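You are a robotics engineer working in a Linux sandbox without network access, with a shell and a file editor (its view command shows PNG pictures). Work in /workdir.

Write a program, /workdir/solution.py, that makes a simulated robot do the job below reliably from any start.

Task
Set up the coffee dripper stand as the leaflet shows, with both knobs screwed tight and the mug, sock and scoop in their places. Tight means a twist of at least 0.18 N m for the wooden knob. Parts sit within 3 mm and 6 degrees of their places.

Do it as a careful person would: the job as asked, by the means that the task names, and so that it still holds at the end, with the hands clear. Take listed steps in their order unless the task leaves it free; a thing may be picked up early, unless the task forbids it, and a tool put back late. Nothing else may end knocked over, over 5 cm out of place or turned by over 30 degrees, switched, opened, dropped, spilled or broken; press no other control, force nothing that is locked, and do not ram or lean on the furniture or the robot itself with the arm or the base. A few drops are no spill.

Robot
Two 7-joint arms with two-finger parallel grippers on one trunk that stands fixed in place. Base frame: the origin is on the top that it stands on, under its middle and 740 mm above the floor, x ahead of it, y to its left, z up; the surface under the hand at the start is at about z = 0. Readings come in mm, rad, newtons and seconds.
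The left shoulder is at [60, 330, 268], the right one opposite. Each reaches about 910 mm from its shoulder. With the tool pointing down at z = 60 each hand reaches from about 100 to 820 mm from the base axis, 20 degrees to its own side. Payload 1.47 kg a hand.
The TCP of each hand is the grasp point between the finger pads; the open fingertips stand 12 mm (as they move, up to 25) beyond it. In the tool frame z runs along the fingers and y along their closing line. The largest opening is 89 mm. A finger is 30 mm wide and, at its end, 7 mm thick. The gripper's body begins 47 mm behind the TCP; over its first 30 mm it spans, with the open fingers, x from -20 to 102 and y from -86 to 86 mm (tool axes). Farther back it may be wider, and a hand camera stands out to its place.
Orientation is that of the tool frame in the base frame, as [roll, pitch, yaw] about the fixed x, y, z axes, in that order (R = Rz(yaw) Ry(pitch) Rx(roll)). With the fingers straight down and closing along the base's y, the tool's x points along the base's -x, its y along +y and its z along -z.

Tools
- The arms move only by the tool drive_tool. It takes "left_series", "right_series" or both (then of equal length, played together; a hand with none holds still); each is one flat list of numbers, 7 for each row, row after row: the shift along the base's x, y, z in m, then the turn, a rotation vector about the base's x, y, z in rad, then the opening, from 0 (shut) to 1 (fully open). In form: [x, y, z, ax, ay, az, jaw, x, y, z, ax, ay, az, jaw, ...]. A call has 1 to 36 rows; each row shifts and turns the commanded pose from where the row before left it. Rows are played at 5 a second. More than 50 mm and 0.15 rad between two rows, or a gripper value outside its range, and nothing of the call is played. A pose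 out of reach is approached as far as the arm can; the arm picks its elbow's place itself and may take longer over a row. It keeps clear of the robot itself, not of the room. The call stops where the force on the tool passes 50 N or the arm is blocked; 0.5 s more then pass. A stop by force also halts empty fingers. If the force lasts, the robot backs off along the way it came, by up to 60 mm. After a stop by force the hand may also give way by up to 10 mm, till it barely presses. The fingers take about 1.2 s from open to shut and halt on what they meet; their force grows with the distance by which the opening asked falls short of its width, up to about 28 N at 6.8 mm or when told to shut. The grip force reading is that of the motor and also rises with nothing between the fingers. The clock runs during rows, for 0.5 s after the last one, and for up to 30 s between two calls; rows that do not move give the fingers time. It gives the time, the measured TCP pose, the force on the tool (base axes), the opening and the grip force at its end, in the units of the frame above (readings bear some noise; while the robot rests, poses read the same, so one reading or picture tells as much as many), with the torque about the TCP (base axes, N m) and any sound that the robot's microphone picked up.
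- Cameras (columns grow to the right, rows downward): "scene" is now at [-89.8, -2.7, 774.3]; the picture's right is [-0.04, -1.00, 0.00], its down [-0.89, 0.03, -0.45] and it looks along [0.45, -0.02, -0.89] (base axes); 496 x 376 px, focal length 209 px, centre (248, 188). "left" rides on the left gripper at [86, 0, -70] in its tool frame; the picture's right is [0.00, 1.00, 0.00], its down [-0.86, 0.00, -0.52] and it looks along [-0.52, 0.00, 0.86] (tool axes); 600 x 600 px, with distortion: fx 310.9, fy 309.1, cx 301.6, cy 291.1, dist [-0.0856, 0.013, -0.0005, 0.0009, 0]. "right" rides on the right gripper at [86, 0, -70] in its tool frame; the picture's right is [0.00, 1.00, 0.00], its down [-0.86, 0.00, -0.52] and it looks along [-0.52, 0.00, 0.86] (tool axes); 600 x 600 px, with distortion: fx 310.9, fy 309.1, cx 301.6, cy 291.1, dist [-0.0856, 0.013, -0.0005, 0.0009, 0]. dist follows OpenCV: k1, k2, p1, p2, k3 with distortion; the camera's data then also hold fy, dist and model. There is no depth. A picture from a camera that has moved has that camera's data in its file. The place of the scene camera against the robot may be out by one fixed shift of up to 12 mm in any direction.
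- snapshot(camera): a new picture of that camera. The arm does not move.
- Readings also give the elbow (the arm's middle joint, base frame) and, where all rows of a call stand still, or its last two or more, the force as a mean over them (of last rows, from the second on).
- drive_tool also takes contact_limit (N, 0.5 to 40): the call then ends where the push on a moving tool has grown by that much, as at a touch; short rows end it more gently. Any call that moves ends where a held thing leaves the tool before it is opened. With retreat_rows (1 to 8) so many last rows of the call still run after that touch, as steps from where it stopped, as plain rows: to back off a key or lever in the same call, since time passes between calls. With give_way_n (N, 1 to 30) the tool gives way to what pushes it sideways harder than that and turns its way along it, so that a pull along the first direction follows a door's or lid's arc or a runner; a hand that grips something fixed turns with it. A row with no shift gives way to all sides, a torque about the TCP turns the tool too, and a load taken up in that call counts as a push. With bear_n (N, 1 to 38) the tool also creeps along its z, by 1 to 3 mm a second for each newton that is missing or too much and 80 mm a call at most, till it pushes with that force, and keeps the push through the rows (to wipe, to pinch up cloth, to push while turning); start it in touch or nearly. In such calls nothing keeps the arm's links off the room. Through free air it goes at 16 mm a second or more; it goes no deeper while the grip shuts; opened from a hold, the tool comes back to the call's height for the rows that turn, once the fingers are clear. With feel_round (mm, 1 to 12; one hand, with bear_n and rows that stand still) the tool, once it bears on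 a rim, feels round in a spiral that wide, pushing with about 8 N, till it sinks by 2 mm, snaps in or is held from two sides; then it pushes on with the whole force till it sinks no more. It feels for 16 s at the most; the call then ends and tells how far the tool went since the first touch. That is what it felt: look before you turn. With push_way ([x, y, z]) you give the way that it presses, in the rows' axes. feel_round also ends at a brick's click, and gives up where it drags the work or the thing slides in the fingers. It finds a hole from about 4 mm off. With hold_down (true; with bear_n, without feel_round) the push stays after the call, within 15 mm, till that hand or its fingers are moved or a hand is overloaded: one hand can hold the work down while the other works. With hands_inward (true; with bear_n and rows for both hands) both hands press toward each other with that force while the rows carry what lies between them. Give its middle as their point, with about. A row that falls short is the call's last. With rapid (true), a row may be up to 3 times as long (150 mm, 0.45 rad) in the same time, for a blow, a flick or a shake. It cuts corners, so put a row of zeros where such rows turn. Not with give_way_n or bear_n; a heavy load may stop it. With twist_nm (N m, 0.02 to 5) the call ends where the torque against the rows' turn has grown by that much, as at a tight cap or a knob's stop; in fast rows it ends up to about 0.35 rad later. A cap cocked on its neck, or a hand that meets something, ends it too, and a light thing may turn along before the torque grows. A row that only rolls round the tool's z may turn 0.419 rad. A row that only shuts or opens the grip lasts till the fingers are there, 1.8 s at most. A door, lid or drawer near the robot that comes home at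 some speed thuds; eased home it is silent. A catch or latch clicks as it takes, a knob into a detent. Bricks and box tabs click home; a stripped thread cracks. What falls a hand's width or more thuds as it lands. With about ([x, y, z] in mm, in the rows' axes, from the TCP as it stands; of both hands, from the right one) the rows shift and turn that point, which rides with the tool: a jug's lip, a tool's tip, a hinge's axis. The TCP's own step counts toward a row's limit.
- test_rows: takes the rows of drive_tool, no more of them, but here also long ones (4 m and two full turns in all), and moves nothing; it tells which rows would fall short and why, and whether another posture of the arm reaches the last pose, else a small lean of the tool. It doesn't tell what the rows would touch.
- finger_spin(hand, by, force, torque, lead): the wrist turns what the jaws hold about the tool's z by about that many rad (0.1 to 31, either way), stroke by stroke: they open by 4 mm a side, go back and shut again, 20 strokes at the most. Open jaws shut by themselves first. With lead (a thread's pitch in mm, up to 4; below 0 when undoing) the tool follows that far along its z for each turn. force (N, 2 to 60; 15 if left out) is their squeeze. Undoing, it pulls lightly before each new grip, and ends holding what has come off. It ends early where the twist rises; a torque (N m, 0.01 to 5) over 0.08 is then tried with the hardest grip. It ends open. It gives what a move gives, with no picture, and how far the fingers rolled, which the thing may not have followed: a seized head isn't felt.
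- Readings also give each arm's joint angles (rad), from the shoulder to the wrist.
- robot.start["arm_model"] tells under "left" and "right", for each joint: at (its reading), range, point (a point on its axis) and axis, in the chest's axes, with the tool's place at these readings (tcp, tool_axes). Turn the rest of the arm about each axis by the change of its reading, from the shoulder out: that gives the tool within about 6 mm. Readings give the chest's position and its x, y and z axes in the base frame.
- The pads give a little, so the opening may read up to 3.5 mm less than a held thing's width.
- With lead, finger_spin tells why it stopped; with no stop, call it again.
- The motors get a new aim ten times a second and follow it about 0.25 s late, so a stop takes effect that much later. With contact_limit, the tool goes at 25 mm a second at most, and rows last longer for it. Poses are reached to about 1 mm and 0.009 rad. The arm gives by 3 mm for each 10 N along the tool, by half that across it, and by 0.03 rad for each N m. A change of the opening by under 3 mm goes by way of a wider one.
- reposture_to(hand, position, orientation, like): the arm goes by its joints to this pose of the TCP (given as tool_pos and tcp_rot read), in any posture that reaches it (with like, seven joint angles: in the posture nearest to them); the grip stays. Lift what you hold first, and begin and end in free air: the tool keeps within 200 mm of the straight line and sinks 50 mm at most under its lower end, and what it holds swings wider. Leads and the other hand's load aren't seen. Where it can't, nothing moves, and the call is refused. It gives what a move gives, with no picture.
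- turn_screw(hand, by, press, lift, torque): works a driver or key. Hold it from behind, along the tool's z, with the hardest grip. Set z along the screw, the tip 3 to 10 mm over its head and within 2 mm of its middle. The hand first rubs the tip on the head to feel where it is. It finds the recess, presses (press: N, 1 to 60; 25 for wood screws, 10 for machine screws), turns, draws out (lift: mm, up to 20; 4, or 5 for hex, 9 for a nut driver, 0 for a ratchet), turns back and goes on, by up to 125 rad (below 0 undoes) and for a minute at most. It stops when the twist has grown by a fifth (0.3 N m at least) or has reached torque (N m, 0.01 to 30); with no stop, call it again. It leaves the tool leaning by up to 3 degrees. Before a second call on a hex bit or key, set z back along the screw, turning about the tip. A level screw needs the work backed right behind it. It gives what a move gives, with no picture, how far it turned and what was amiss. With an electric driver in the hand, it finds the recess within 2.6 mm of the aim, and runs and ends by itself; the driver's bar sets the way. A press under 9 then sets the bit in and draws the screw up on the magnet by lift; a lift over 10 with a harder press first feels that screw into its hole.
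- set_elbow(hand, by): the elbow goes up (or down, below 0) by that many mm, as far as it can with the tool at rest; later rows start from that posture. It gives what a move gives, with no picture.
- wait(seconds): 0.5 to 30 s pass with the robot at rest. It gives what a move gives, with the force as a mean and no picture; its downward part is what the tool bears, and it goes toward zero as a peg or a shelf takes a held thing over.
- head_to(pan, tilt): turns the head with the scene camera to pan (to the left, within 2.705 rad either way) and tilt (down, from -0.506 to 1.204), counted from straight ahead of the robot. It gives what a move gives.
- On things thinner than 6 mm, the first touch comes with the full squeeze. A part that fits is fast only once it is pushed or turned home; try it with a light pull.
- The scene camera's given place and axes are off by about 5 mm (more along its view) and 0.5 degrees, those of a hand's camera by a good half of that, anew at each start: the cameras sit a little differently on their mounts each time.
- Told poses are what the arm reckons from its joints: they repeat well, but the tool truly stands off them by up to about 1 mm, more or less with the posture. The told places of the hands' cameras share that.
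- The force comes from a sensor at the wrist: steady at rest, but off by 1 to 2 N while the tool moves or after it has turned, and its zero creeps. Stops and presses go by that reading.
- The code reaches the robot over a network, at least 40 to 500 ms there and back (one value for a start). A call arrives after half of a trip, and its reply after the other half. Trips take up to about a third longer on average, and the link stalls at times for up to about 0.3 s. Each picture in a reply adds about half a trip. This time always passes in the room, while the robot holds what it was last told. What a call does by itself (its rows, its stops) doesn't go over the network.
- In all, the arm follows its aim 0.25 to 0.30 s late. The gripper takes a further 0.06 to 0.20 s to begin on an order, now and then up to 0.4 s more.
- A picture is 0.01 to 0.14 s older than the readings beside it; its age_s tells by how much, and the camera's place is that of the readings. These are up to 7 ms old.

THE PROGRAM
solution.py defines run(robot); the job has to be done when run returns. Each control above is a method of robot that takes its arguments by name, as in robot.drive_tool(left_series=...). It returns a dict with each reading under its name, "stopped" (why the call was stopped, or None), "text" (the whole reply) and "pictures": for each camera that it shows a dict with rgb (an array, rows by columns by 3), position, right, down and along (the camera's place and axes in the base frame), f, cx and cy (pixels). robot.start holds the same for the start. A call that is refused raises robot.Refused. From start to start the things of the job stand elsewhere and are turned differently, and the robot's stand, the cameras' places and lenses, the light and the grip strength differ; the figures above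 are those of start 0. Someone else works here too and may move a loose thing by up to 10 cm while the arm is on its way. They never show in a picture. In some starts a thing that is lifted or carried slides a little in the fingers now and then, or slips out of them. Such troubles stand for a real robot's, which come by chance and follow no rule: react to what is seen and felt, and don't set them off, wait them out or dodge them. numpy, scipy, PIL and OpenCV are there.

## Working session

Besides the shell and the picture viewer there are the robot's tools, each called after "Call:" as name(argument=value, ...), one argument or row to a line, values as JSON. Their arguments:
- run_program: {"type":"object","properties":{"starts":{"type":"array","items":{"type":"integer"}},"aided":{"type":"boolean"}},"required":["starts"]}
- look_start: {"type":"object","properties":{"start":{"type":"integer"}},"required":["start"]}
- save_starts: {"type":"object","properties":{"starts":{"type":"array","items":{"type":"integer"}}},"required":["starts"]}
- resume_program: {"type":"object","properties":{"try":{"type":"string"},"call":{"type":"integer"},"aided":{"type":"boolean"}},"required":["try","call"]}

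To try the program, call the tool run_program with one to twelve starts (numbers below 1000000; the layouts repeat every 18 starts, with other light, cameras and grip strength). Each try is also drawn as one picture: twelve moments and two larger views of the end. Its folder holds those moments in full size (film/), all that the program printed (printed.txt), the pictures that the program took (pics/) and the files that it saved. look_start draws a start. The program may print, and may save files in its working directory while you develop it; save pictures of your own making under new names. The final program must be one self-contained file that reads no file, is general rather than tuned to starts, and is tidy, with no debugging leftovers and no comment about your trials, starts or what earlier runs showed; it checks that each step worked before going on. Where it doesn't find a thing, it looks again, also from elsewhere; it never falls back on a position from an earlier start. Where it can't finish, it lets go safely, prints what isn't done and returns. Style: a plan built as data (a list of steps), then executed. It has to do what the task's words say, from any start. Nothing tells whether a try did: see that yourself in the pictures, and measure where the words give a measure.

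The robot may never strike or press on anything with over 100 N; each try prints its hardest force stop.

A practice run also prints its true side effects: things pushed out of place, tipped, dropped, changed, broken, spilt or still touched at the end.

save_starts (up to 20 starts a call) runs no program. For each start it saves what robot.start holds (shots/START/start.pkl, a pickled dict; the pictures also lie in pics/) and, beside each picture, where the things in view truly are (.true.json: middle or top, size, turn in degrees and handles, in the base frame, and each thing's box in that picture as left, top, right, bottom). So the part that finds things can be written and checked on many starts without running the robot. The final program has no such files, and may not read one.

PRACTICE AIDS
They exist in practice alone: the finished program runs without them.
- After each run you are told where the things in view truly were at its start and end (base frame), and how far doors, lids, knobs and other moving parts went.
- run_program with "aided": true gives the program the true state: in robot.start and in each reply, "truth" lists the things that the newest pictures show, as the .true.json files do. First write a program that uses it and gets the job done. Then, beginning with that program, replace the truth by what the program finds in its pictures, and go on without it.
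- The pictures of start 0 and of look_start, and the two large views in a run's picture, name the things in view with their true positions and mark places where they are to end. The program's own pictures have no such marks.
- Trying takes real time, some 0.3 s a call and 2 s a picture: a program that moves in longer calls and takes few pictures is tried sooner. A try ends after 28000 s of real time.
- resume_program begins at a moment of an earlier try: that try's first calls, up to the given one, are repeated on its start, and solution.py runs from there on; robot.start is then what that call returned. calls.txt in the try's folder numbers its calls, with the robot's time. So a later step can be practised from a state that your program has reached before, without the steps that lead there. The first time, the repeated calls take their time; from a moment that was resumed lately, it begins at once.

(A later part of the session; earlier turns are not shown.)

```bash
cd /workdir; cat src/30_parts.py src/40_world.py
```

```text
# ----------------------------------------------------------------------------------------------------- the things

@dataclass
class Grasp:
    pose: np.ndarray
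    width: float
    opening: float
    cost: float


def pinches(point, down, closing, reach, leans, width, opening, slide=12.0, cost=0.0):
    """Grasps at a point, one pair for each lean; the lowest finger corner passes the point by `reach` along `down`."""
    point, down, closing = (np.array(v, float) for v in (point, down, closing))
    along, found = np.cross(closing, down), []
    for lean in leans:
        cos, sin = np.cos(np.radians(lean)), np.sin(np.radians(lean))
        approach = down * cos + along * sin
        tcp = point - down * (tip_reach(width) * cos + 16 * abs(sin) - reach) - along * slide * sin
        for y in (closing, -closing):
            pose = make_pose(tcp, np.c_[np.cross(y, approach), y, approach])
            found.append(Grasp(pose, width, opening, cost + abs(lean) / 100))
    return found


class Shape:
    """A kind of thing in its own frame: what it looks like, how it can lie on a table and where it can be held.

    pieces maps a colour to convex solids, and holes are cut out of them. downs are the directions on which it can
    lie, twins the poses in which it is the same, lookalikes those that only a close look tells apart.
    """

    def __init__(self, pieces, holes=(), downs=(-Z,), heights=(), twins=(), lookalikes=(), spins=False, balls=(),
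                 grasps=()):
        self.solids = [solid for solids in pieces.values() for solid in solids]
        self.colours = [colour for colour, solids in pieces.items() for _ in solids]
        self.holes, self.grasps, self.spins = list(holes), list(grasps), spins
        self.twins, self.lookalikes = [np.eye(4), *twins], list(lookalikes)
        self.balls = np.concatenate(balls) if len(balls) else np.zeros((0, 4))
        self.corners = np.concatenate([solid.corners for solid in self.solids])
        self.centre = (self.corners.min(0) + self.corners.max(0)) / 2
        self.radius = norm(self.corners - self.centre, axis=1).max()
        self.rests = [self.resting_on(np.array(down, float)) for down in downs]
        self.starts = self.rests + [shift(z=height) for height in heights]
        self.dots, self.normals, self.dot_colours, self.dot_area = self.sprinkle(700)
        edges = [(*edge, colour, isinstance(piece, Hole)) for piece, colour in itertools.zip_longest(
            self.solids + self.holes, self.colours, fillvalue=self.colours[0]) for edge in piece.edges()]
        self.edge_ends, self.edge_faces, self.edge_away, self.edge_colours, self.edge_is_rim = map(np.array, zip(*edges))

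    def resting_on(self, down):
        faces = ConvexHull(self.corners).equations
        face = faces[np.argmax(faces[:, :3] @ down)]
        return make_pose((0, 0, -face[3]), Rotation.align_vectors([-Z], [face[:3]])[0].as_matrix())

    def sprinkle(self, count):
        """Points spread evenly over the outer surface, with their normals, colours and the area that each stands for."""
        triangles, normals, owners = [], [], []
        for index, solid in enumerate(self.solids):
            hull = ConvexHull(solid.corners)
            triangles += list(solid.corners[hull.simplices])
            normals += list(hull.equations[:, :3])
            owners += [index] * len(hull.simplices)
        triangles = np.array(triangles)
        areas = norm(np.cross(triangles[:, 1] - triangles[:, 0], triangles[:, 2] - triangles[:, 0]), axis=1) / 2
        pick, depth, side = evenly_spread(count).T
        chosen = np.searchsorted(np.cumsum(areas), pick * areas.sum())
        shares = np.c_[1 - depth ** 0.5, depth ** 0.5 * (1 - side), depth ** 0.5 * side]
        dots = np.einsum("nk,nkj->nj", shares, triangles[chosen])
        normals = np.array(normals)[chosen]
        keep = np.ones(count, bool)
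        for solid in self.solids:
            keep &= ~solid.contains(dots + 0.5 * normals)
        for hole in self.holes:
            keep &= ~hole.contains(dots - 0.5 * normals)
        colours = np.array(self.colours)[np.array(owners)[chosen]]
        return dots[keep], normals[keep], colours[keep], areas.sum() / count

    def distance(self, points):
        distance = np.min([solid.distance(points) for solid in self.solids], axis=0)
        for hole in self.holes:
            distance = np.maximum(distance, -hole.distance(points))
        return distance

    def first_hit(self, origin, rays):
        """The least t at which origin + t * ray is inside the material."""
        spans = [hole.crossing(origin, rays) for hole in self.holes]
        first = np.full(len(rays), np.inf)
        for solid in self.solids:
            enter, leave = solid.crossing(origin, rays)
            for hole_enter, hole_leave in spans:
                enter = np.where((hole_enter <= enter + 1e-6) & (enter <= hole_leave), hole_leave, enter)
            first = np.where((enter < leave - 1e-6) & (leave > 0), np.minimum(first, enter), first)
        return first


class Hole(Solid):
    """A convex cut between two rims; each rim is an edge that cameras can see, unless it is marked as faint."""

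    def __init__(self, mouth, floor, through=False, faint=False):
        outward = unit(mouth.mean(0) - floor.mean(0))
        super().__init__(np.r_[mouth + 30 * outward, mouth, floor - 30 * through * outward], round_=len(mouth) > 4)
        self.rims = [] if faint else [mouth, floor] if through else [mouth]

    def edges(self):
        always_shown = np.array([[0, 0, 0, 1.0], [0, 0, 0, -1.0]])
        return [(np.array([start, end]), always_shown, rim.mean(0) - (start + end) / 2)
                for rim in self.rims for start, end in zip(rim, np.roll(rim, 1, 0))]


def bevelled(half, z, bevel=1.0):
    return [(x, y, z) for x, y in quartered([(half, half - bevel), (half - bevel, half)])]


def round_grasps(point, azimuths, reach, leans, width, opening, **options):
    """Pinches from above across a thing that is round about its z."""
    return [grasp for azimuth in azimuths
            for grasp in pinches(point, -Z, direction(azimuth), reach, leans, width, opening, **options)]


POST_X, POST_Y, BASE_HEIGHT, TOP_HEIGHT = 68.0, 5.0, 22.0, 14.0
TENON, SHOULDER_HEIGHT, STUD_TIP = 15.0, 200.0, 222.0
SCOOP_HOLE = (68.0, -44.0)

BASE = Shape(
    {"red wood": [box((-95, 95), (-65, 65), (0, BASE_HEIGHT))]},
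    holes=[Hole(square(6.65, BASE_HEIGHT, x, POST_Y), square(6.65, 5, x, POST_Y)) for x in (-POST_X, POST_X)] + [
        Hole(ring(5.4, BASE_HEIGHT, *SCOOP_HOLE, 16), ring(5.4, 4, *SCOOP_HOLE, 16)),
        Hole(ring(30.75, BASE_HEIGHT, 0, POST_Y), ring(30.75, 18, 0, POST_Y), faint=True)],
    lookalikes=[turn(2, 180)])

MUG = Shape(
    {"blue": [lathe([(25.5, 0), (28.5, 3), (28.5, 66)]), rod((28, 0, 55), (47, 0, 55), 2.75),
              rod((49.3, 0, 53), (49.3, 0, 22), 2.75), rod((28, 0, 17), (47, 0, 20), 2.75)]},
    holes=[Hole(ring(26, 66), ring(26, 3), faint=True)],
    downs=[-Z, (0.5, 0.87, 0), (0.5, -0.87, 0)],
    balls=[np.c_[ring(19, z, count=8), np.full(8, 10)] for z in (10, 33, 56)] + [ball_row((45, 0, 22), (45, 0, 52), 3, 8)],
    grasps=round_grasps((0, 0, 48), (60, 75, 90, 105, 120), 10, (0, 20, -20, 45, -45), 57, 82))

POST = Shape(
    {"light wood": [Solid(bevelled(10, TENON) + bevelled(10, SHOULDER_HEIGHT)),
                    Solid(bevelled(5.8, 0, 0.5) + bevelled(6.5, 1, 0.5) + bevelled(6.5, TENON, 0.5))],
     "brass": [lathe([(3, SHOULDER_HEIGHT), (3, STUD_TIP)], count=16)]},
    downs=[X], twins=[turn(2, angle) for angle in (90, 180, 270)], lookalikes=[shift(z=215) @ turn(1, 180)],
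    balls=[ball_row((0, 0, 25), (0, 0, 190), 12, 11), ball_row((0, 0, 7), (0, 0, 215), 2, 7)],
    grasps=[grasp for side in (0, 90, 180, 270) for off in (0, 22, -22, 42, -42) for grasp in pinches(
        (0, 0, 113 + off), direction(side), direction(side + 90), 8.5, (0, 15, 30, 45, -20), 20, 40, cost=abs(off) / 25)])

TOP = Shape(
    {"red wood": [prism(quartered([(88, 12), (86, 17), (81, 19)]), (0, TOP_HEIGHT)),
                  prism(quartered([(47, 19), (26, 45.5)]), (0, TOP_HEIGHT))]},
    holes=[Hole(ring(r, TOP_HEIGHT, x, count=n), ring(r, 0, x, count=n), through=True)
           for r, x, n in ((30, 0, 32), (3.65, POST_X, 12), (3.65, -POST_X, 12))],
    twins=[turn(2, 180)],
    balls=[ball_row((-79, y, 7), (79, y, 7), 10, 9) for y in (-11, 11)] + [np.c_[ring(39, 7, count=14), np.full(14, 9)]],
    grasps=[grasp for side in (1, -1) for grasp in pinches((0, side * 35.7, 7), -Z, Y, 5.5, (0, 15, -15), 20.6, 36)])

KNOB = Shape(
    {"red wood": [lathe([(11.5, 0), (13.8, 3), (13.8, 19), (11, 25)], count=24)]},
    downs=[-Z, X, Z], spins=True, balls=[ball_row((0, 0, 12.5), (0, 0, 12.5), 1, 12.5)],
    grasps=round_grasps((0, 0, 12.5), range(0, 180, 30), 7, (0,), 27.5, 50)
    + pinches((0, 0, 12.5), -Z, Y, 11, (45, -45), 27.5, 50, slide=25)
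    + pinches((0, 0, 12.5), Z, Y, 11, (45, -45), 27.5, 50, slide=25))

SOCK = Shape(
    {"cloth": [lathe([(36, 0), (37, 1.5), (37, 3.5), (36, 5)]), lathe([(28, 0), (15, -68), (5, -80)])],
     "light wood": [rod((0, -50, 9), (0, -95, 9), 7, 16)]},
    holes=[Hole(ring(27, 5), ring(13, -66), faint=True)],
    downs=[(0.89, -0.33, -0.31), (-0.89, -0.33, -0.31), Z], heights=(92, 81),
    balls=[np.c_[ring(33, 3, count=12), np.full(12, 5)], ball_row((0, -45, 9), (0, -88, 9), 4, 7),
           [(0, 0, -12, 26), (0, 0, -35, 21), (0, 0, -55, 17), (0, 0, -68, 12)]],
    grasps=[grasp for roll in (0, 20, -20, 40, -40, 55, -55, 70, -70, 85, -85, 180) for grasp in pinches(
        (0, -71, 9), apply(turn(1, roll), -Z), apply(turn(1, roll), X), 8, (0, 20, -20, 40, -40), 14, 34,
        cost=abs(roll) / 200)])

SCOOP = Shape(
    {"light wood": [lathe([(3, 0), (5, 2.5), (5, 80)], count=16),
                    lathe([(17, -10), (17, -2), (15.5, 5), (12, 10)], shift(z=94) @ turn(0, -90))]},
    downs=[(0, -1, -0.07), (0, 1, -0.07)],
    balls=[ball_row((0, 0, 5), (0, 0, 72), 7, 5), [(x, 0, 94 + z, 10) for x in (-6, 6) for z in (-6, 6)]],
    grasps=[grasp for side in (1, -1) for grasp in pinches((0, 0, 94), side * Y, X, 7, (0, 20, -20, 35, -35, 50, -50), 34, 52,
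                                                           slide=16)]
    + [grasp for side in range(0, 360, 30) for grasp in pinches(
        (0, 0, 55), direction(side), direction(side + 90), 17, (15, 30), 10, 30, slide=0, cost=0.3)])

BEAKER = Shape({"clay": [lathe([(31, 0), (34.5, 6), (34.5, 92)])]}, holes=[Hole(ring(30, 92), ring(30, 6), faint=True)],
               spins=True)

BLOCK = Shape({"red wood": [box((-30, 30), (-30, 30), (0, 26))]})

SHEET, SHEET_HALF = shift(y=-96.5) @ turn(0, -30) @ shift(z=153), np.array([210.0, 153.0])
LEAFLET = Shape({"paper": [box((-210, 210), (0, 3), (-153, 153), SHEET)]}, downs=(), heights=(0,))
LEAFLET_PROP = [box((-210, 210), (-60, 97), (0, 40)), box((-210, 210), (0, 97), (0, 160)),
                box((-210, 210), (40, 70), (0, 262))]


@dataclass(eq=False)
class Thing:
    """A thing in the room. While a hand holds it, in_tool is its pose in that hand's tool frame."""
    name: str
    shape: Shape
    pose: np.ndarray = None
    holder: str = None
    in_tool: np.ndarray = None
    seat: np.ndarray = None

    @property
    def centre(self):
        return apply(self.pose, self.shape.centre)


# ------------------------------------------------------------------------------------- what is where, and room to move

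TABLE_HALF, PLANK = np.array([600.0, 375.0]), 125.0
WALL_BEHIND_TABLE, CEILING = 90.0, 900.0
FAR = 40.0
TRAVEL_SLACK = 14.0
JOINT_LEVER = np.array([750, 750, 550, 550, 300, 300, 150.0])


class World:
    """The program's belief: the table (x along it, y toward the wall), the things, and the state of both arms.

    The arms keep above `floor`, which is raised for as long as there may be things that have not been found. `booked`
    lists postures that an arm is about to take, and that the other arm has to leave free.
    """

    def __init__(self):
        self.table, self.floor = None, 0.0
        self.things = [Thing(name, shape) for name, shape in (
            ("leaflet", LEAFLET), ("base", BASE), ("top", TOP), ("post A", POST), ("post B", POST), ("mug", MUG),
            ("beaker", BEAKER), ("sock", SOCK), ("block", BLOCK), ("scoop", SCOOP), ("knob A", KNOB),
            ("knob B", KNOB))]
        self.joints, self.tool, self.opening = {}, {}, {}
        self.booked = {hand: [] for hand in HANDS}

    def __getitem__(self, name):
        return next(thing for thing in self.things if thing.name == name)

    def located(self):
        return [thing for thing in self.things if thing.pose is not None]

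    def load_of(self, hand):
        return next((thing for thing in self.things if thing.holder == hand), None)

    def put(self, thing, pose):
        """Records a thing's pose; what sits on the base follows the base."""
        thing.pose = pose
        if thing.holder:
            thing.in_tool = inverse(self.tool[thing.holder]) @ pose
        elif thing.seat is not None:
            thing.seat = inverse(self["base"].pose) @ pose
        elif thing.shape is BASE:
            for part in self.things:
                if part.seat is not None:
                    part.pose = pose @ part.seat

    def inside_table(self, points):
        """How far points lie inside the table's outline; negative beyond it."""
        return (TABLE_HALF - np.abs(apply(inverse(self.table), points)[..., :2])).min(-1)

    def arm_balls(self, hand, joints=None):
        """Rows of (x, y, z, radius) that cover an arm and its gripper, as it stands or in another posture."""
        centres, radii, position, rotation = link_balls(hand, self.joints[hand] if joints is None else joints)
        gripper = np.r_[palm_balls(self.opening[hand]), finger_balls(self.opening[hand])]
        return np.r_[np.c_[centres, radii], np.c_[gripper[:, :3] @ rotation.T + position, gripper[:, 3]]]


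class Mover:
    """Measures the room around one arm, with its fingers at some opening and perhaps a load in them.

    A clearance is what is left after the safety margins, so anything from zero up is fine. `seating` leaves the load
    itself out, for moves that end in touch; `alone` assumes that the other arm will have made way.
    """

    def __init__(self, world, hand, opening, load=None, in_tool=None, slack=0.0, seating=False, alone=False):
        self.world, self.hand, self.slack = world, hand, slack
        groups = [palm_balls(opening) + (0, 0, 0, 4), finger_balls(opening) + (0, 0, 0, 0.5)]
        if load and not seating:
            groups.append(np.c_[apply(in_tool, load.shape.balls[:, :3]), load.shape.balls[:, 3]])
        self.balls = np.concatenate(groups) + (0, 0, 0, slack)
        self.obstacles = [(inverse(thing.pose), thing.centre, thing.shape.radius, thing.shape, 2.0)
                          for thing in world.located() if thing is not load and thing.shape is not LEAFLET]
        self.obstacles += [(np.eye(4), solid.frame[:3, 3], solid.radius, solid, 3.0) for solid in TRUNK]
        leaflet = world["leaflet"].pose
        if leaflet is not None:
            self.obstacles += [(inverse(leaflet), apply(leaflet, solid.frame[:3, 3]), solid.radius, solid, 10.0)
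                               for solid in LEAFLET.solids + LEAFLET_PROP]
        self.columns = [(np.eye(4), solid.frame[:3, 3], solid.radius, solid, 2.0) for solid in COLUMNS]
        self.other_arm = None if alone else np.concatenate(
            [world.arm_balls(OTHER[hand], joints) for joints in [None, *world.booked[OTHER[hand]]]])

    def room(self, points, radii, columns=True):
        """Least clearance of each set of balls, points (n, balls, 3), to all that is not this arm."""
        wall = TABLE_HALF[1] + WALL_BEHIND_TABLE - (points - self.world.table[:3, 3]) @ self.world.table[:3, 1]
        left = np.min([points[..., 2] - self.world.floor, CEILING - points[..., 2], wall], axis=0)
        left = np.minimum(left - radii, FAR).ravel()
        flat, needed = points.reshape(-1, 3), np.tile(radii, len(points))
        obstacles = self.obstacles + (self.columns if columns else [])
        near = cdist([o[1] for o in obstacles], flat) - needed < np.array([[o[2] + o[4] + FAR] for o in obstacles])
        for (to_local, _, _, body, margin), rows in zip(obstacles, near):
            if rows.any():
                left[rows] = np.minimum(left[rows], body.distance(apply(to_local, flat[rows])) - needed[rows] - margin)
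        if self.other_arm is not None:
            left = np.minimum(left, (cdist(flat, self.other_arm[:, :3]) - self.other_arm[:, 3]).min(1) - needed - 6)
        return left.reshape(len(points), -1).min(1)

    def hand_points(self, positions, rotations):
        return self.balls[:, :3] @ np.swapaxes(rotations, 1, 2) + positions[:, None]

    def hand_room(self, poses):
        poses = np.asarray(poses)
        return self.room(self.hand_points(poses[:, :3, 3], poses[:, :3, :3]), self.balls[:, 3])

    def arm_room(self, joints):
        centres, radii, positions, rotations = link_balls(self.hand, joints)
        points = np.concatenate([centres, self.hand_points(positions, rotations)], 1)
        needed = np.r_[radii + 10 + self.slack / 2, self.balls[:, 3]]
        own = norm(points[:, OUTER_START:, None] - centres[:, None, :UPPER_COUNT + 1], axis=-1)
        own = (own - needed[OUTER_START:, None] - radii[:UPPER_COUNT + 1]).min((1, 2))
        return np.min([own, self.room(points[:, :UPPER_COUNT], needed[:UPPER_COUNT], columns=False),
                       self.room(points[:, UPPER_COUNT:], needed[UPPER_COUNT:])], axis=0)

    def ranked_postures(self, pose):
        """The postures that reach a pose with room to spare, the most comfortable first, and their costs."""
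        joints = postures(self.hand, pose, 120)
        cost = (0.5 * swivel(self.hand, joints) ** 2 + 4 * np.maximum(0.4 - limit_margin(joints), 0)
                + 3 * np.maximum(0.25 - np.abs(joints[:, 1]), 0) + 2 * np.maximum(0.3 - np.abs(joints[:, 5]), 0)
                + 0.12 * (joints[:, [2, 4]] ** 2).sum(1)
                + np.abs(joints - self.world.joints[self.hand]) @ JOINT_LEVER / 12000)
        joints, cost = joints[cost < 5], cost[cost < 5]
        if not len(joints):
            return joints, cost
        room = self.arm_room(joints)
        cost = cost + (FAR - room) / 80
        order = [i for i in np.argsort(cost) if room[i] >= 0]
        return joints[order], cost[order]

    def can_follow(self, joints, poses, tolerance=0.0):
        passed = follow(self.hand, joints, poses)
        return passed is not None and self.arm_room(passed).min() >= -tolerance

    def route(self, start, goal):
        """Postures that lead from start to goal by straight moves of the joints, or None."""
        ends = np.array([start, goal])
        ends_room = self.arm_room(ends)[:, None]

        def advance(a, b):
            """b if the move from a to b is free, or else a posture short of what is in the way."""
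            line = np.linspace(a, b, int(np.abs(b - a) @ JOINT_LEVER / 25) + 2)
            for first in range(0, len(line), 24):
                samples = line[first:first + 24]
                allowed = (ends_room - 1 + 0.03 * np.abs(samples - ends[:, None]) @ JOINT_LEVER).min(0)
                blocked = self.arm_room(samples) < np.minimum(allowed, 0)
                if blocked.any():
                    return line[int(0.7 * (first + blocked.argmax()))]
            return b

        def is_free(a, b):
            return advance(a, b) is b

        if is_free(start, goal):
            return [start, goal]
        for height in (70, 150):
            lifts = [follow(self.hand, end, [raised(tool_pose(self.hand, end), height)]) for end in ends]
            path = [start, *(lift[-1] for lift in lifts if lift is not None), goal]
            if all(map(is_free, path, path[1:])):
                return shortened(path, is_free)
        path = grow_trees(start, goal, advance)
        return path and shortened(path, is_free)


def length(path):
    """The effort of a path of postures; a move across the table comes to about 1."""
    return (np.abs(np.diff(path, axis=0)) @ JOINT_LEVER).sum() / 2500


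def folded_postures(roll):
    """Postures with the hand drawn in high up and pointing down, all round the shoulder."""
    return np.array([(swing, lift, 0, bend, 0, np.pi - lift - bend, roll) for swing in np.arange(-2.8, 2.9, 0.35)
                     for lift, bend in ((-0.3, 1.9), (-0.2, 1.4), (-0.6, 1.9))])


def grow_trees(start, goal, advance, rounds=250):
    """Joins two postures by growing a random tree from each toward the other."""
    random = np.random.default_rng(1)
    trees, hubs = [[[start]], [[goal]]], folded_postures((start[6] + goal[6]) / 2)

    def grow(tree, target):
        branch = min(tree, key=lambda branch: np.abs(branch[-1] - target) @ JOINT_LEVER)
        node = advance(branch[-1], target)
        if (node != branch[-1]).any():
            tree.append(branch + [node])
        return branch + [node]

    for count in range(rounds):
        target = start + random.random() * (goal - start)
        if count % 3 == 0:
            target = hubs[np.argmin(np.abs(hubs[:, 0] - target[0]) + random.random(len(hubs)))]
        target = target + random.normal(0, (0.3 + count / 200) * (0.3 if count % 3 == 0 else 1), 7)
        branch = grow(trees[count % 2], np.clip(target, JOINT_LOW + 0.15, JOINT_HIGH - 0.15))
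        facing = grow(trees[1 - count % 2], branch[-1])
        if facing[-1] is branch[-1]:
            path = branch + facing[-2::-1]
            return path[::-1] if count % 2 else path
    return None


def shortened(path, is_free):
    """Drops the corners of a path that are not needed and draws the others in."""
    for pull in (1.0, 0.6, 0.3, 1.0):
        index = 1
        while index < len(path) - 1:
            before, corner, after = path[index - 1:index + 2]
            if pull == 1.0 and is_free(before, after):
                path = path[:index] + path[index + 1:]
                continue
            drawn = corner + pull * ((before + after) / 2 - corner)
            if pull < 1.0 and is_free(before, drawn) and is_free(drawn, after):
                path = path[:index] + [drawn] + path[index + 1:]
            index += 1
    return path
```

```bash
cd /workdir; cat src/50_body.py src/60_views.py src/62_search.py
```

```text
# ------------------------------------------------------------------------------------------------- moving the robot

class Body:
    """Drives the robot and keeps the world's record of the arms up to date."""

    def __init__(self, robot, world):
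        self.robot, self.world = robot, world
        self.readings = {}
        self.jaw = {hand: 1.0 for hand in HANDS}
        self.note(robot.start)

    def note(self, reply):
        self.readings.update(reply)
        for hand in HANDS:
            rotation = Rotation.from_euler("xyz", self.readings[hand + "_tcp_rot"]).as_matrix()
            self.world.tool[hand] = make_pose(self.readings[hand + "_tool_pos"], rotation)
            self.world.joints[hand] = np.array(self.readings[hand + "_joint angles"])
            self.world.opening[hand] = self.readings[hand + "_opening"]
            load = self.world.load_of(hand)
            if load:
                load.pose = self.world.tool[hand] @ load.in_tool

    def call(self, control, **arguments):
        try:
            reply = getattr(self.robot, control)(**arguments)
        except self.robot.Refused as refusal:
            raise Refusal(f"{control} was refused: {refusal}") from None
        self.note(reply)
        return reply

    def mover(self, hand, **options):
        load = self.world.load_of(hand)
        return Mover(self.world, hand, self.world.opening[hand], load, load and load.in_tool, **options)

    def play(self, hand, steps, **options):
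        """Plays rows of shifts (mm) and turns; tells why they were stopped, if they were."""
        for first in range(0, len(steps), 36):
            rows = [np.r_[step[:3] / 1000, step[3:], self.jaw[hand]] for step in steps[first:first + 36]]
            stopped = self.call("drive_tool", **{hand + "_series": np.ravel(rows).tolist()}, **options)["stopped"]
            if stopped:
                return stopped
        return None

    def glide(self, hand, *poses, step=16.0, **options):
        """Moves the tool on straight lines through the poses; tells why it was stopped, if it was."""
        steps = []
        for start, end in zip((self.world.tool[hand], *poses), poses):
            change = difference(start, end)
            count = int(max(norm(change[:3]) / step, norm(change[3:]) / 0.1)) + 1
            steps += [change / count] * count
        return self.play(hand, steps, **options)

    def settle(self, hand, pose, tolerance=0.25):
        """Takes out what is left of the tool's distance from a pose that it has nearly reached."""
        for _ in range(4):
            distance, angle = gap(self.world.tool[hand], pose)
            if distance < tolerance and angle < tolerance:
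                return
            self.play(hand, [difference(self.world.tool[hand], pose), np.zeros(6), np.zeros(6)])

    def set_opening(self, hand, opening):
        jaw = float(np.clip(opening / FULL_OPENING, 0, 1))
        if jaw != self.jaw[hand]:
            self.jaw[hand] = jaw
            self.play(hand, [np.zeros(6)] * 2)

    def route(self, hand, goal):
        return self.mover(hand, slack=TRAVEL_SLACK).route(self.world.joints[hand], goal)

    def travel(self, options):
        """Goes through free air to the cheapest of some (cost, hand, posture), the way counted in; gives the hand."""
        options = [[cost + length([self.world.joints[hand], goal]), cost, hand, goal, None] for cost, hand, goal in options]
        for _ in range(12):
            if not options:
                break
            options.sort(key=lambda option: option[0])
            _, cost, hand, goal, path = options.pop(0)
            if path is None:
                path = self.route(hand, goal)
                options += [[cost + length(path), cost, hand, goal, path]] if path else []
            elif self.follow_path(hand, path):
                return hand
            else:
                options = [option[:4] + [None] for option in options]
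        ready = [option for option in options if option[4]]
        if ready and self.follow_path(ready[0][2], ready[0][4]):
            return ready[0][2]
        raise Blocked("there is no free way for the arm")

    def follow_path(self, hand, path):
        """Follows a path of postures, finding a new one where the arm strays from it; tells whether it arrived."""
        goal = path[-1]
        for _ in range(3):
            try:
                if all(self.hop(hand, joints) or joints is goal for joints in waypoints(hand, path)):
                    return True
            except Refusal:
                return False
            path = self.route(hand, goal)
            if path is None:
                break
        return False

    def make_way(self, hand, needed, wanted=50.0):
        """Takes an idle arm away from the postures that the other arm is going to need."""
        busy = np.concatenate([self.world.arm_balls(OTHER[hand], joints) for joints in needed])

        def distance(joints):
            balls = self.world.arm_balls(hand, joints)
            gaps = (cdist(balls[:, :3], busy[:, :3]) - busy[:, 3] - balls[:, 3:]).min(1)
            return min(gaps[:UPPER_COUNT].min() * 1.5, gaps[UPPER_COUNT:].min(), 170)

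        now = self.world.joints[hand]
        if distance(now) < wanted:
            parked = folded_postures(np.clip(now[6], -2, 2))
            parked = parked[self.mover(hand, slack=1.5 * TRAVEL_SLACK).arm_room(parked) >= 0]
            with suppress(Blocked):
                self.travel([(-distance(joints) / 80 + max(wanted - distance(joints), 0) / 15, hand, joints)
                             for joints in parked if distance(joints) > distance(now)])

    def reach(self, hand, goal, needed):
        """Brings an arm to a posture; the other arm makes way for that, and for the postures that are needed next."""
        way = list(np.linspace(self.world.joints[hand], goal, 6))
        self.make_way(OTHER[hand], needed + way[2:])
        try:
            self.travel([(0, hand, goal)])
        except Blocked:
            self.make_way(OTHER[hand], needed + way, wanted=150)
            self.travel([(0, hand, goal)])

    def hop(self, hand, joints):
        """One straight move of the joints; tells whether the arm took the posture that was asked."""
        pose, load = tool_pose(hand, joints), self.world.load_of(hand)
        reply = self.call("reposture_to", hand=hand, position=pose[:3, 3].tolist(), like=joints.tolist(),
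                          orientation=roll_pitch_yaw(pose))
        if reply["stopped"]:
            raise Trouble(f"the {hand} arm was stopped on its way: {reply['stopped']}")
        if load:
            self.check_hold(hand)
        return np.abs(self.world.joints[hand] - joints).max() < 0.2

    def check_hold(self, hand):
        if self.world.opening[hand] < 5:
            load = self.world.load_of(hand)
            load.holder = load.pose = None
            raise Trouble(f"the {load.name} slipped out of the fingers")


def waypoints(hand, path):
    """Cuts a path into moves so short that the tool stays near the straight line between their ends."""
    found = []
    for start, end in zip(path, path[1:]):
        for count in range(1, 9):
            line = np.linspace(start, end, 2 * count + 1)
            tcp = arm_frames(hand, line)[1]["tcp"]
            bulge = norm(tcp[1::2] - (tcp[:-1:2] + tcp[2::2]) / 2, axis=1).max()
            sag = (np.minimum(tcp[:-1:2, 2], tcp[2::2, 2]) - tcp[1::2, 2]).max()
            if bulge < 110 and sag < 25 and np.abs(end - start).max() / count < 2.2:
                break
        found += list(line[2:-1:2]) + [end]
    return found


# ------------------------------------------------------------------------------------------------------- pictures

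# For warmth, redness and brightness: where a colour begins, is full, starts to fade and ends.
COLOURS = {
    "red wood": ((0.3, 0.8, 5, 6), None, None),
    "light wood": ((0.18, 0.36, 0.85, 1.2), (-1, -0.9, 0.06, 0.12), None),
    "brass": ((0.18, 0.4, 5, 6), (-2, -1.9, 0.0, 0.05), None),
    "clay": ((0.2, 0.4, 0.95, 1.2), (0.02, 0.07, 1, 2), None),
    "cloth": ((0.1, 0.2, 0.5, 0.7), (-1, -0.9, 0.0, 0.04), None),
    "blue": ((-6, -5, -0.5, -0.25), None, None),
    "paper": ((0.0, 0.08, 0.3, 0.45), None, (0.1, 0.3, 1.0, 1.3)),
    "grey": ((-0.4, -0.2, 0.08, 0.18), None, None),
}


class View:
    """One picture, with its camera's geometry and the parts of the robot that may stand in it.

    The camera stands off its told place by two twists: `mount`, shared by all its pictures, and this picture's `own`.
    """

    def __init__(self, camera, picture, world, mount):
        self.camera, self.mount, self.own = camera, mount, np.zeros(6)
        self.rgb = np.asarray(picture["rgb"], np.float32)
        self.size = np.array(self.rgb.shape[1::-1])
        axes = Rotation.from_matrix(np.c_[picture["right"], picture["down"], picture["along"]]).as_matrix()
        self.told = make_pose(picture["position"], axes)
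        self.focal = np.array([picture["f"], picture.get("fy", picture["f"])])
        self.middle = np.array([picture["cx"], picture["cy"]]) - 0.5
        self.lens = np.array(picture.get("dist", np.zeros(5)), float)
        self.tools = dict(world.tool)
        self.robot = robot_bodies(world, camera)
        self.update()
        self.hidden = self.robot_mask()
        self.tones, self.likeness = self.balanced_tones(world), {}

    def update(self):
        self.pose = self.told @ from_twist(self.mount + self.own)
        self.eye = self.pose[:3, 3]

    def pose_of(self, thing):
        """Where a thing was when the picture was taken."""
        return self.tools[thing.holder] @ thing.in_tool if thing.holder else thing.pose

    def project(self, points):
        """Pixels of points; those behind the camera or far off its axis land far outside the picture."""
        local = (points - self.eye) @ self.pose[:3, :3]
        depth = np.maximum(local[..., 2], 1e-3)
        x, y = local[..., 0] / depth, local[..., 1] / depth
        k1, k2, p1, p2, k3 = self.lens
        r2 = np.minimum(x * x + y * y, 3.0)
        scale = 1 + r2 * (k1 + r2 * (k2 + r2 * k3))
        bent = np.stack([x * scale + 2 * p1 * x * y + p2 * (r2 + 2 * np.minimum(x * x, 3)),
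                         y * scale + 2 * p2 * x * y + p1 * (r2 + 2 * np.minimum(y * y, 3))], -1)
        return np.clip(bent * self.focal + self.middle, -2e4, 2e4)

    def rays(self, pixels):
        """Directions through pixels, scaled to a depth of 1."""
        flat = cv2.undistortPoints(((pixels - self.middle) / self.focal)[:, None], np.eye(3), self.lens)[:, 0]
        return np.c_[flat, np.ones(len(flat))] @ self.pose[:3, :3].T

    def depth(self, points):
        return (points - self.eye) @ self.pose[:3, 2]

    def on_plane(self, pixels, height):
        rays = self.rays(pixels)
        return self.eye + rays * ((height - self.eye[2]) / np.minimum(rays[:, 2], -1e-3))[:, None]

    def frames(self, pixels, border=0):
        return ((pixels >= border) & (pixels <= self.size - 1 - border)).all(-1)

    def sample(self, image, pixels):
        """Values of an image at an array (rows, columns, 2) of pixels; zero outside."""
        return cv2.remap(image, pixels.astype(np.float32), None, cv2.INTER_LINEAR)

    def fill(self, mask, corners, value=1):
        """Paints a convex piece, cut off just in front of the camera."""
        depth = self.depth(corners)
        front, back = corners[depth > 12], corners[depth <= 12]
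        if len(front) < 1:
            return
        share = ((depth[depth > 12] - 12)[:, None] / (depth[depth > 12][:, None] - depth[depth <= 12]))[..., None]
        corners = np.r_[front, (front[:, None] + share * (back - front[:, None])).reshape(-1, 3)]
        corners = corners[cv2.convexHull(self.project(corners).astype(np.float32), returnPoints=False)[:, 0]]
        outline = np.linspace(corners, np.roll(corners, -1, 0), 6, endpoint=False, axis=1).reshape(-1, 3)
        cv2.fillPoly(mask, [self.project(outline).round().astype(np.int32)], value)

    def robot_mask(self):
        mask = np.zeros(self.size[::-1], np.uint8)
        for pose, solid in self.robot:
            self.fill(mask, apply(pose, solid.corners))
        return cv2.dilate(mask, np.ones((5, 5), np.uint8)) > 0

    def balanced_tones(self, world):
        """Warmth, redness and brightness of each pixel, counted from those of the grey table."""
        red, green, blue = np.moveaxis(np.log(cv2.GaussianBlur(self.rgb, (0, 0), 0.6) + 6), 2, 0)
        tones = np.dstack([red - blue, (red + blue) / 2 - green, green])
        rows, columns = np.nonzero(~self.hidden[::5, ::5])
        points = self.on_plane(np.c_[columns, rows] * 5.0, 0.0)
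        on_top = norm(points - (100, 0, 0), axis=1) < 300 if world.table is None else world.inside_table(points) > 20
        seen = tones[rows * 5, columns * 5]
        neutral = np.abs(seen[:, 0]) < 0.4
        seen = seen[neutral & on_top] if (neutral & on_top).sum() > 150 else seen[neutral]
        return tones - np.median(seen[np.abs(seen[:, 0] - np.percentile(seen[:, 0], 15)) < 0.1], 0)

    def like(self, colour):
        """How much each pixel looks like a colour, from 0 to 1."""
        if colour not in self.likeness:
            shares = [np.interp(self.tones[..., channel], limits, (0, 1, 1, 0))
                      for channel, limits in enumerate(COLOURS[colour]) if limits]
            print_size = 9 if colour == "paper" else 1
            self.likeness[colour] = cv2.morphologyEx(np.prod(shares, axis=0).astype(np.float32), cv2.MORPH_CLOSE,
                                                     np.ones((print_size, print_size)))
        return self.likeness[colour]


BALL = Solid(np.concatenate([ring(np.cos(a), np.sin(a), count=10) for a in (-1.3, -0.7, 0, 0.7, 1.3)]) * 1.08)


def robot_bodies(world, camera):
    """The robot as (pose, convex solid) pairs, less the housing of the camera that looks."""
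    bodies = [(np.eye(4), solid) for solid in COLUMNS + (TRUNK[:3] if camera == "scene" else TRUNK)]
    for hand in HANDS:
        solids = hand_solids(world.opening[hand]) + ([] if hand == camera else CAMERA_HOUSING)
        bodies += [(world.tool[hand], solid) for solid in solids]
        centres, radii, _, _ = link_balls(hand, world.joints[hand])
        pieces = [np.r_[BALL.corners * radii[i] + centres[i], BALL.corners * radii[i + 1] + centres[i + 1]]
                  for i in range(LINK_COUNT - 1)]
        bodies += [(np.eye(4), Solid(corners)) for corners in pieces]
    return bodies


# -------------------------------------------------------------------------------------------------- finding things

def find_table(views, cell=PLANK / 16):
    """Pose of the table's rectangle, from the edges and plank seams that the views show in the plane of its top."""
    ticks = np.arange(-140, 141) * cell
    plane = np.stack(np.broadcast_arrays(ticks[None, :], ticks[:, None], 0.0), -1)
    total, count = np.zeros(plane.shape[:2] + (5,), np.float32), np.zeros(plane.shape[:2] + (1,), np.float32)
    for view in views:
        pixels = view.project(plane)
        known = cv2.erode(view.sample((~view.hidden).astype(np.float32), pixels), np.ones((5, 5))) > 0.99
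        smooth = cv2.medianBlur(view.tones, 5)
        tones = view.sample(smooth, pixels)[..., ::2] * np.float32((3, 1))
        seams = np.clip(view.tones[..., 2] - smooth[..., 2], 0, 0.08) * view.like("grey")
        seams = view.sample(cv2.dilate(seams, np.ones((3, 3))), pixels)
        total += np.dstack([*np.gradient(cv2.GaussianBlur(tones, (0, 0), 0.8), axis=(1, 0)), seams]) * known[..., None]
        count += known[..., None]
    slopes, seams = np.split(total / np.maximum(count, 1), [4], axis=2)
    slopes, seams = slopes / (norm(slopes, axis=2, keepdims=True) + 0.05), seams[..., 0] / 0.08
    half_x, half_y = np.round(TABLE_HALF / cell).astype(int)
    best = (-np.inf, None)
    for yaw in range(180):
        frame, spin = turn(2, yaw), cv2.getRotationMatrix2D((140, 140), yaw, 1.0)
        turned, lines = (cv2.warpAffine(image, spin, seams.shape) for image in (slopes, seams))
        along, across = (np.hypot(*(turned[..., c] * frame[0, k] + turned[..., c + 2] * frame[1, k] for c in (0, 1)))
                         for k in (0, 1))
        lines = lines - (np.roll(lines, 3, 0) + np.roll(lines, -3, 0)) / 2
        sides, lines = (cv2.blur(image, (2 * half_x + 1, 1)) * half_x for image in (across - along, lines))
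        ends = cv2.blur(along - across, (1, 2 * half_y + 1)) * half_y
        score = sum(np.roll(sides, k * half_y, 0) + np.roll(ends, k * half_x, 1) for k in (1, -1))
        score += sum(np.roll(lines, 16 * k, 0) for k in range(-2, 3))
        for foot in apply(inverse(frame), list(SHOULDER.values())):
            score[:, np.abs(ticks - foot[0]) > TABLE_HALF[0] - 30] = -np.inf
            score[np.abs(ticks - foot[1]) > TABLE_HALF[1] - 30] = -np.inf
        row, column = np.unravel_index(score.argmax(), score.shape)
        if score[row, column] > best[0]:
            best = (score[row, column], frame @ shift(ticks[column], ticks[row]))
    return best[1]


def covered(view, things):
    """Mask of the pixels that the robot or these things take up."""
    mask = np.zeros(view.size[::-1], np.uint8)
    for thing in things:
        for solid in thing.shape.solids:
            view.fill(mask, apply(view.pose_of(thing), solid.corners))
    grow = 2 * int(view.focal[0] / 110) + 1
    return (cv2.dilate(mask, np.ones((grow, grow), np.uint8)) > 0) | view.hidden


class Evidence:
    """How well the colours in some views bear out a shape at given poses; other things' pixels count for nothing."""

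    def __init__(self, world, views, thing):
        self.world, self.views, self.shape = world, views, thing.shape
        self.palette = sorted(set(self.shape.colours))
        self.dot_layer = np.array([self.palette.index(colour) for colour in self.shape.dot_colours])
        self.maps, self.free = [], []
        for view in views:
            others = [other for other in world.located() if other is not thing and not (
                thing.shape is SOCK and other.shape is BEAKER)]
            free = ~covered(view, others)
            against = 0.35 + 0.65 * view.like("grey")
            layers = [(view.like(colour) - (1 - view.like(colour)) * against) * free for colour in self.palette]
            self.maps.append(np.pad(np.array(layers, np.float32), ((0, 0), (1, 1), (1, 1))))
            self.free.append(np.pad(free, 1))

    def weigh(self, poses, index, count=None):
        """For each pose, in one view: the pixels for it less those against it, the pixels seen, and all of its pixels."""
        view, shape, dots = self.views[index], self.shape, slice(count)
        rotations = np.swapaxes(poses[:, :3, :3], 1, 2)
        points = shape.dots[dots] @ rotations + poses[:, None, :3, 3]
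        facing = np.einsum("pnj,pnj->pn", shape.normals[dots] @ rotations, view.eye - points)
        weight = np.maximum(facing, 0) * view.focal[0] ** 2 / np.maximum(view.depth(points), 100) ** 3
        weight *= shape.dot_area * len(shape.dots) / points.shape[1]
        column, row = np.moveaxis(np.clip(view.project(points) + 1.5, 0, view.size + 1).astype(int), 2, 0)
        return ((weight * self.maps[index][self.dot_layer[dots], row, column]).sum(1),
                (weight * self.free[index][row, column]).sum(1), weight.sum(1))

    def score(self, poses):
        return sum(self.weigh(poses, index, 400)[0] for index in range(len(self.views)))

    def judge(self, pose):
        """The share of the visible surface that has the right colour (-1 to 1), and the share that is best seen."""
        support, seen, whole = np.array([self.weigh(pose[None], index) for index in range(len(self.views))])[..., 0].T
        return support.sum() / max(seen.sum(), 1.0), (seen / np.maximum(whole, 1.0)).max()

    def seeds(self, index, rest, spacing):
        """Places on the table near which a view shows the shape's colours."""
        view = self.views[index]
        shown = cv2.morphologyEx(np.uint8(self.maps[index].max(0)[1:-1, 1:-1] > 0.3), cv2.MORPH_OPEN, np.ones((3, 3)))
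        rows, columns = np.nonzero(shown[::2, ::2])
        if not len(rows):
            return np.zeros((0, 2))
        points = view.on_plane(np.c_[columns, rows] * 2.0, apply(rest, self.shape.centre)[2])
        cells = np.unique(np.round(points[self.world.inside_table(points) > -10, :2] / spacing), axis=0)
        reach = int(min(0.4 * self.shape.radius, 32) / spacing)
        around = np.array(list(itertools.product(range(-reach, reach + 1), repeat=2)))
        places = np.unique((cells[:, None] + around).reshape(-1, 2), axis=0) * spacing
        return places[self.world.inside_table(np.c_[places, np.zeros(len(places))]) > 0.3 * self.shape.radius - 20]

    def best_poses(self, rests):
        """For each way of lying, the pose on the table that fits best, with its score."""
        random, found = np.random.default_rng(2), []
        spacing = float(np.clip(self.shape.radius / 10, 5, 20))
        for rest in rests:
            centred = shift(*-apply(rest, self.shape.centre)[:2]) @ rest
            round_ = self.shape.spins and abs(rest[2, 2]) > 0.99
            yaws = [0.0] if round_ else np.radians(np.arange(0, 360, 15 if self.shape.radius < 80 else 10))
            tries = []
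            for index in range(len(self.views)):
                places = np.array([(x, y, yaw) for x, y in self.seeds(index, rest, spacing) for yaw in yaws])
                if len(places):
                    scores = np.concatenate([self.weigh(laid(part, centred), index, 70)[0]
                                             for part in np.array_split(places, len(places) // 3000 + 1)])
                    tries += distinct(places[np.argsort(-scores)[:600]], self.shape.radius)
            if not tries:
                continue
            tries = np.array(tries)
            for size in (1.0, 0.7, 0.5, 0.3, 0.2, 0.1):
                moves = random.normal(0, 1, (len(tries), 30, 3)) * size * (spacing, spacing, 0.2 * (not round_))
                moves[:, 0] = 0
                moved = tries[:, None] + moves
                scores = self.score(laid(moved.reshape(-1, 3), centred)).reshape(len(tries), -1)
                order = np.argsort(-scores.max(1))[:max(3, len(tries) * 2 // 3)]
                tries = moved[order, scores[order].argmax(1)]
            found.append((scores.max(), laid(tries[:1], centred)[0]))
        return sorted(found, key=lambda entry: -entry[0])


class SheetEvidence(Evidence):
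    """The leaflet is large, flat and often close to a camera, so its pixels are counted along their rays."""

    def weigh(self, poses, index, count=None):
        view, sheets = self.views[index], poses @ SHEET
        pixels = evenly_spread(6 * (count or 600))[:, :2] * (view.size - 1)
        column, row = (pixels + 1.5).astype(int).T
        eye = np.einsum("pj,pjk->pk", view.eye - sheets[:, :3, 3], sheets[:, :3, :3])[:, None]
        rays = view.rays(pixels) @ sheets[:, :3, :3]
        t = -eye[..., 1:2] / np.where(np.abs(rays[..., 1:2]) < 1e-6, 1e-6, rays[..., 1:2])
        weight = ((np.abs(eye + t * rays)[..., ::2] < SHEET_HALF) & (t > 0)).all(-1) * view.size.prod() / len(pixels)
        return weight @ self.maps[index][0, row, column], weight @ self.free[index][row, column], weight.sum(1)


def laid(places, rest):
    """Poses from rows of (x, y, yaw)."""
    poses = np.tile(np.eye(4), (len(places), 1, 1))
    poses[:, :3, :3], poses[:, :2, 3] = axis_rotation(2, places[:, 2]), places[:, :2]
    return poses @ rest


def distinct(places, radius, count=6):
    """The first few of the rows (x, y, yaw) that are not near one another."""
    kept = []
    while len(places) and len(kept) < count:
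        kept.append(places[0])
        turned = np.abs(np.angle(np.exp(1j * (places[:, 2] - places[0, 2]))))
        places = places[(norm(places[:, :2] - places[0, :2], axis=1) > 0.4 * radius) | (turned > 0.7)]
    return kept
```

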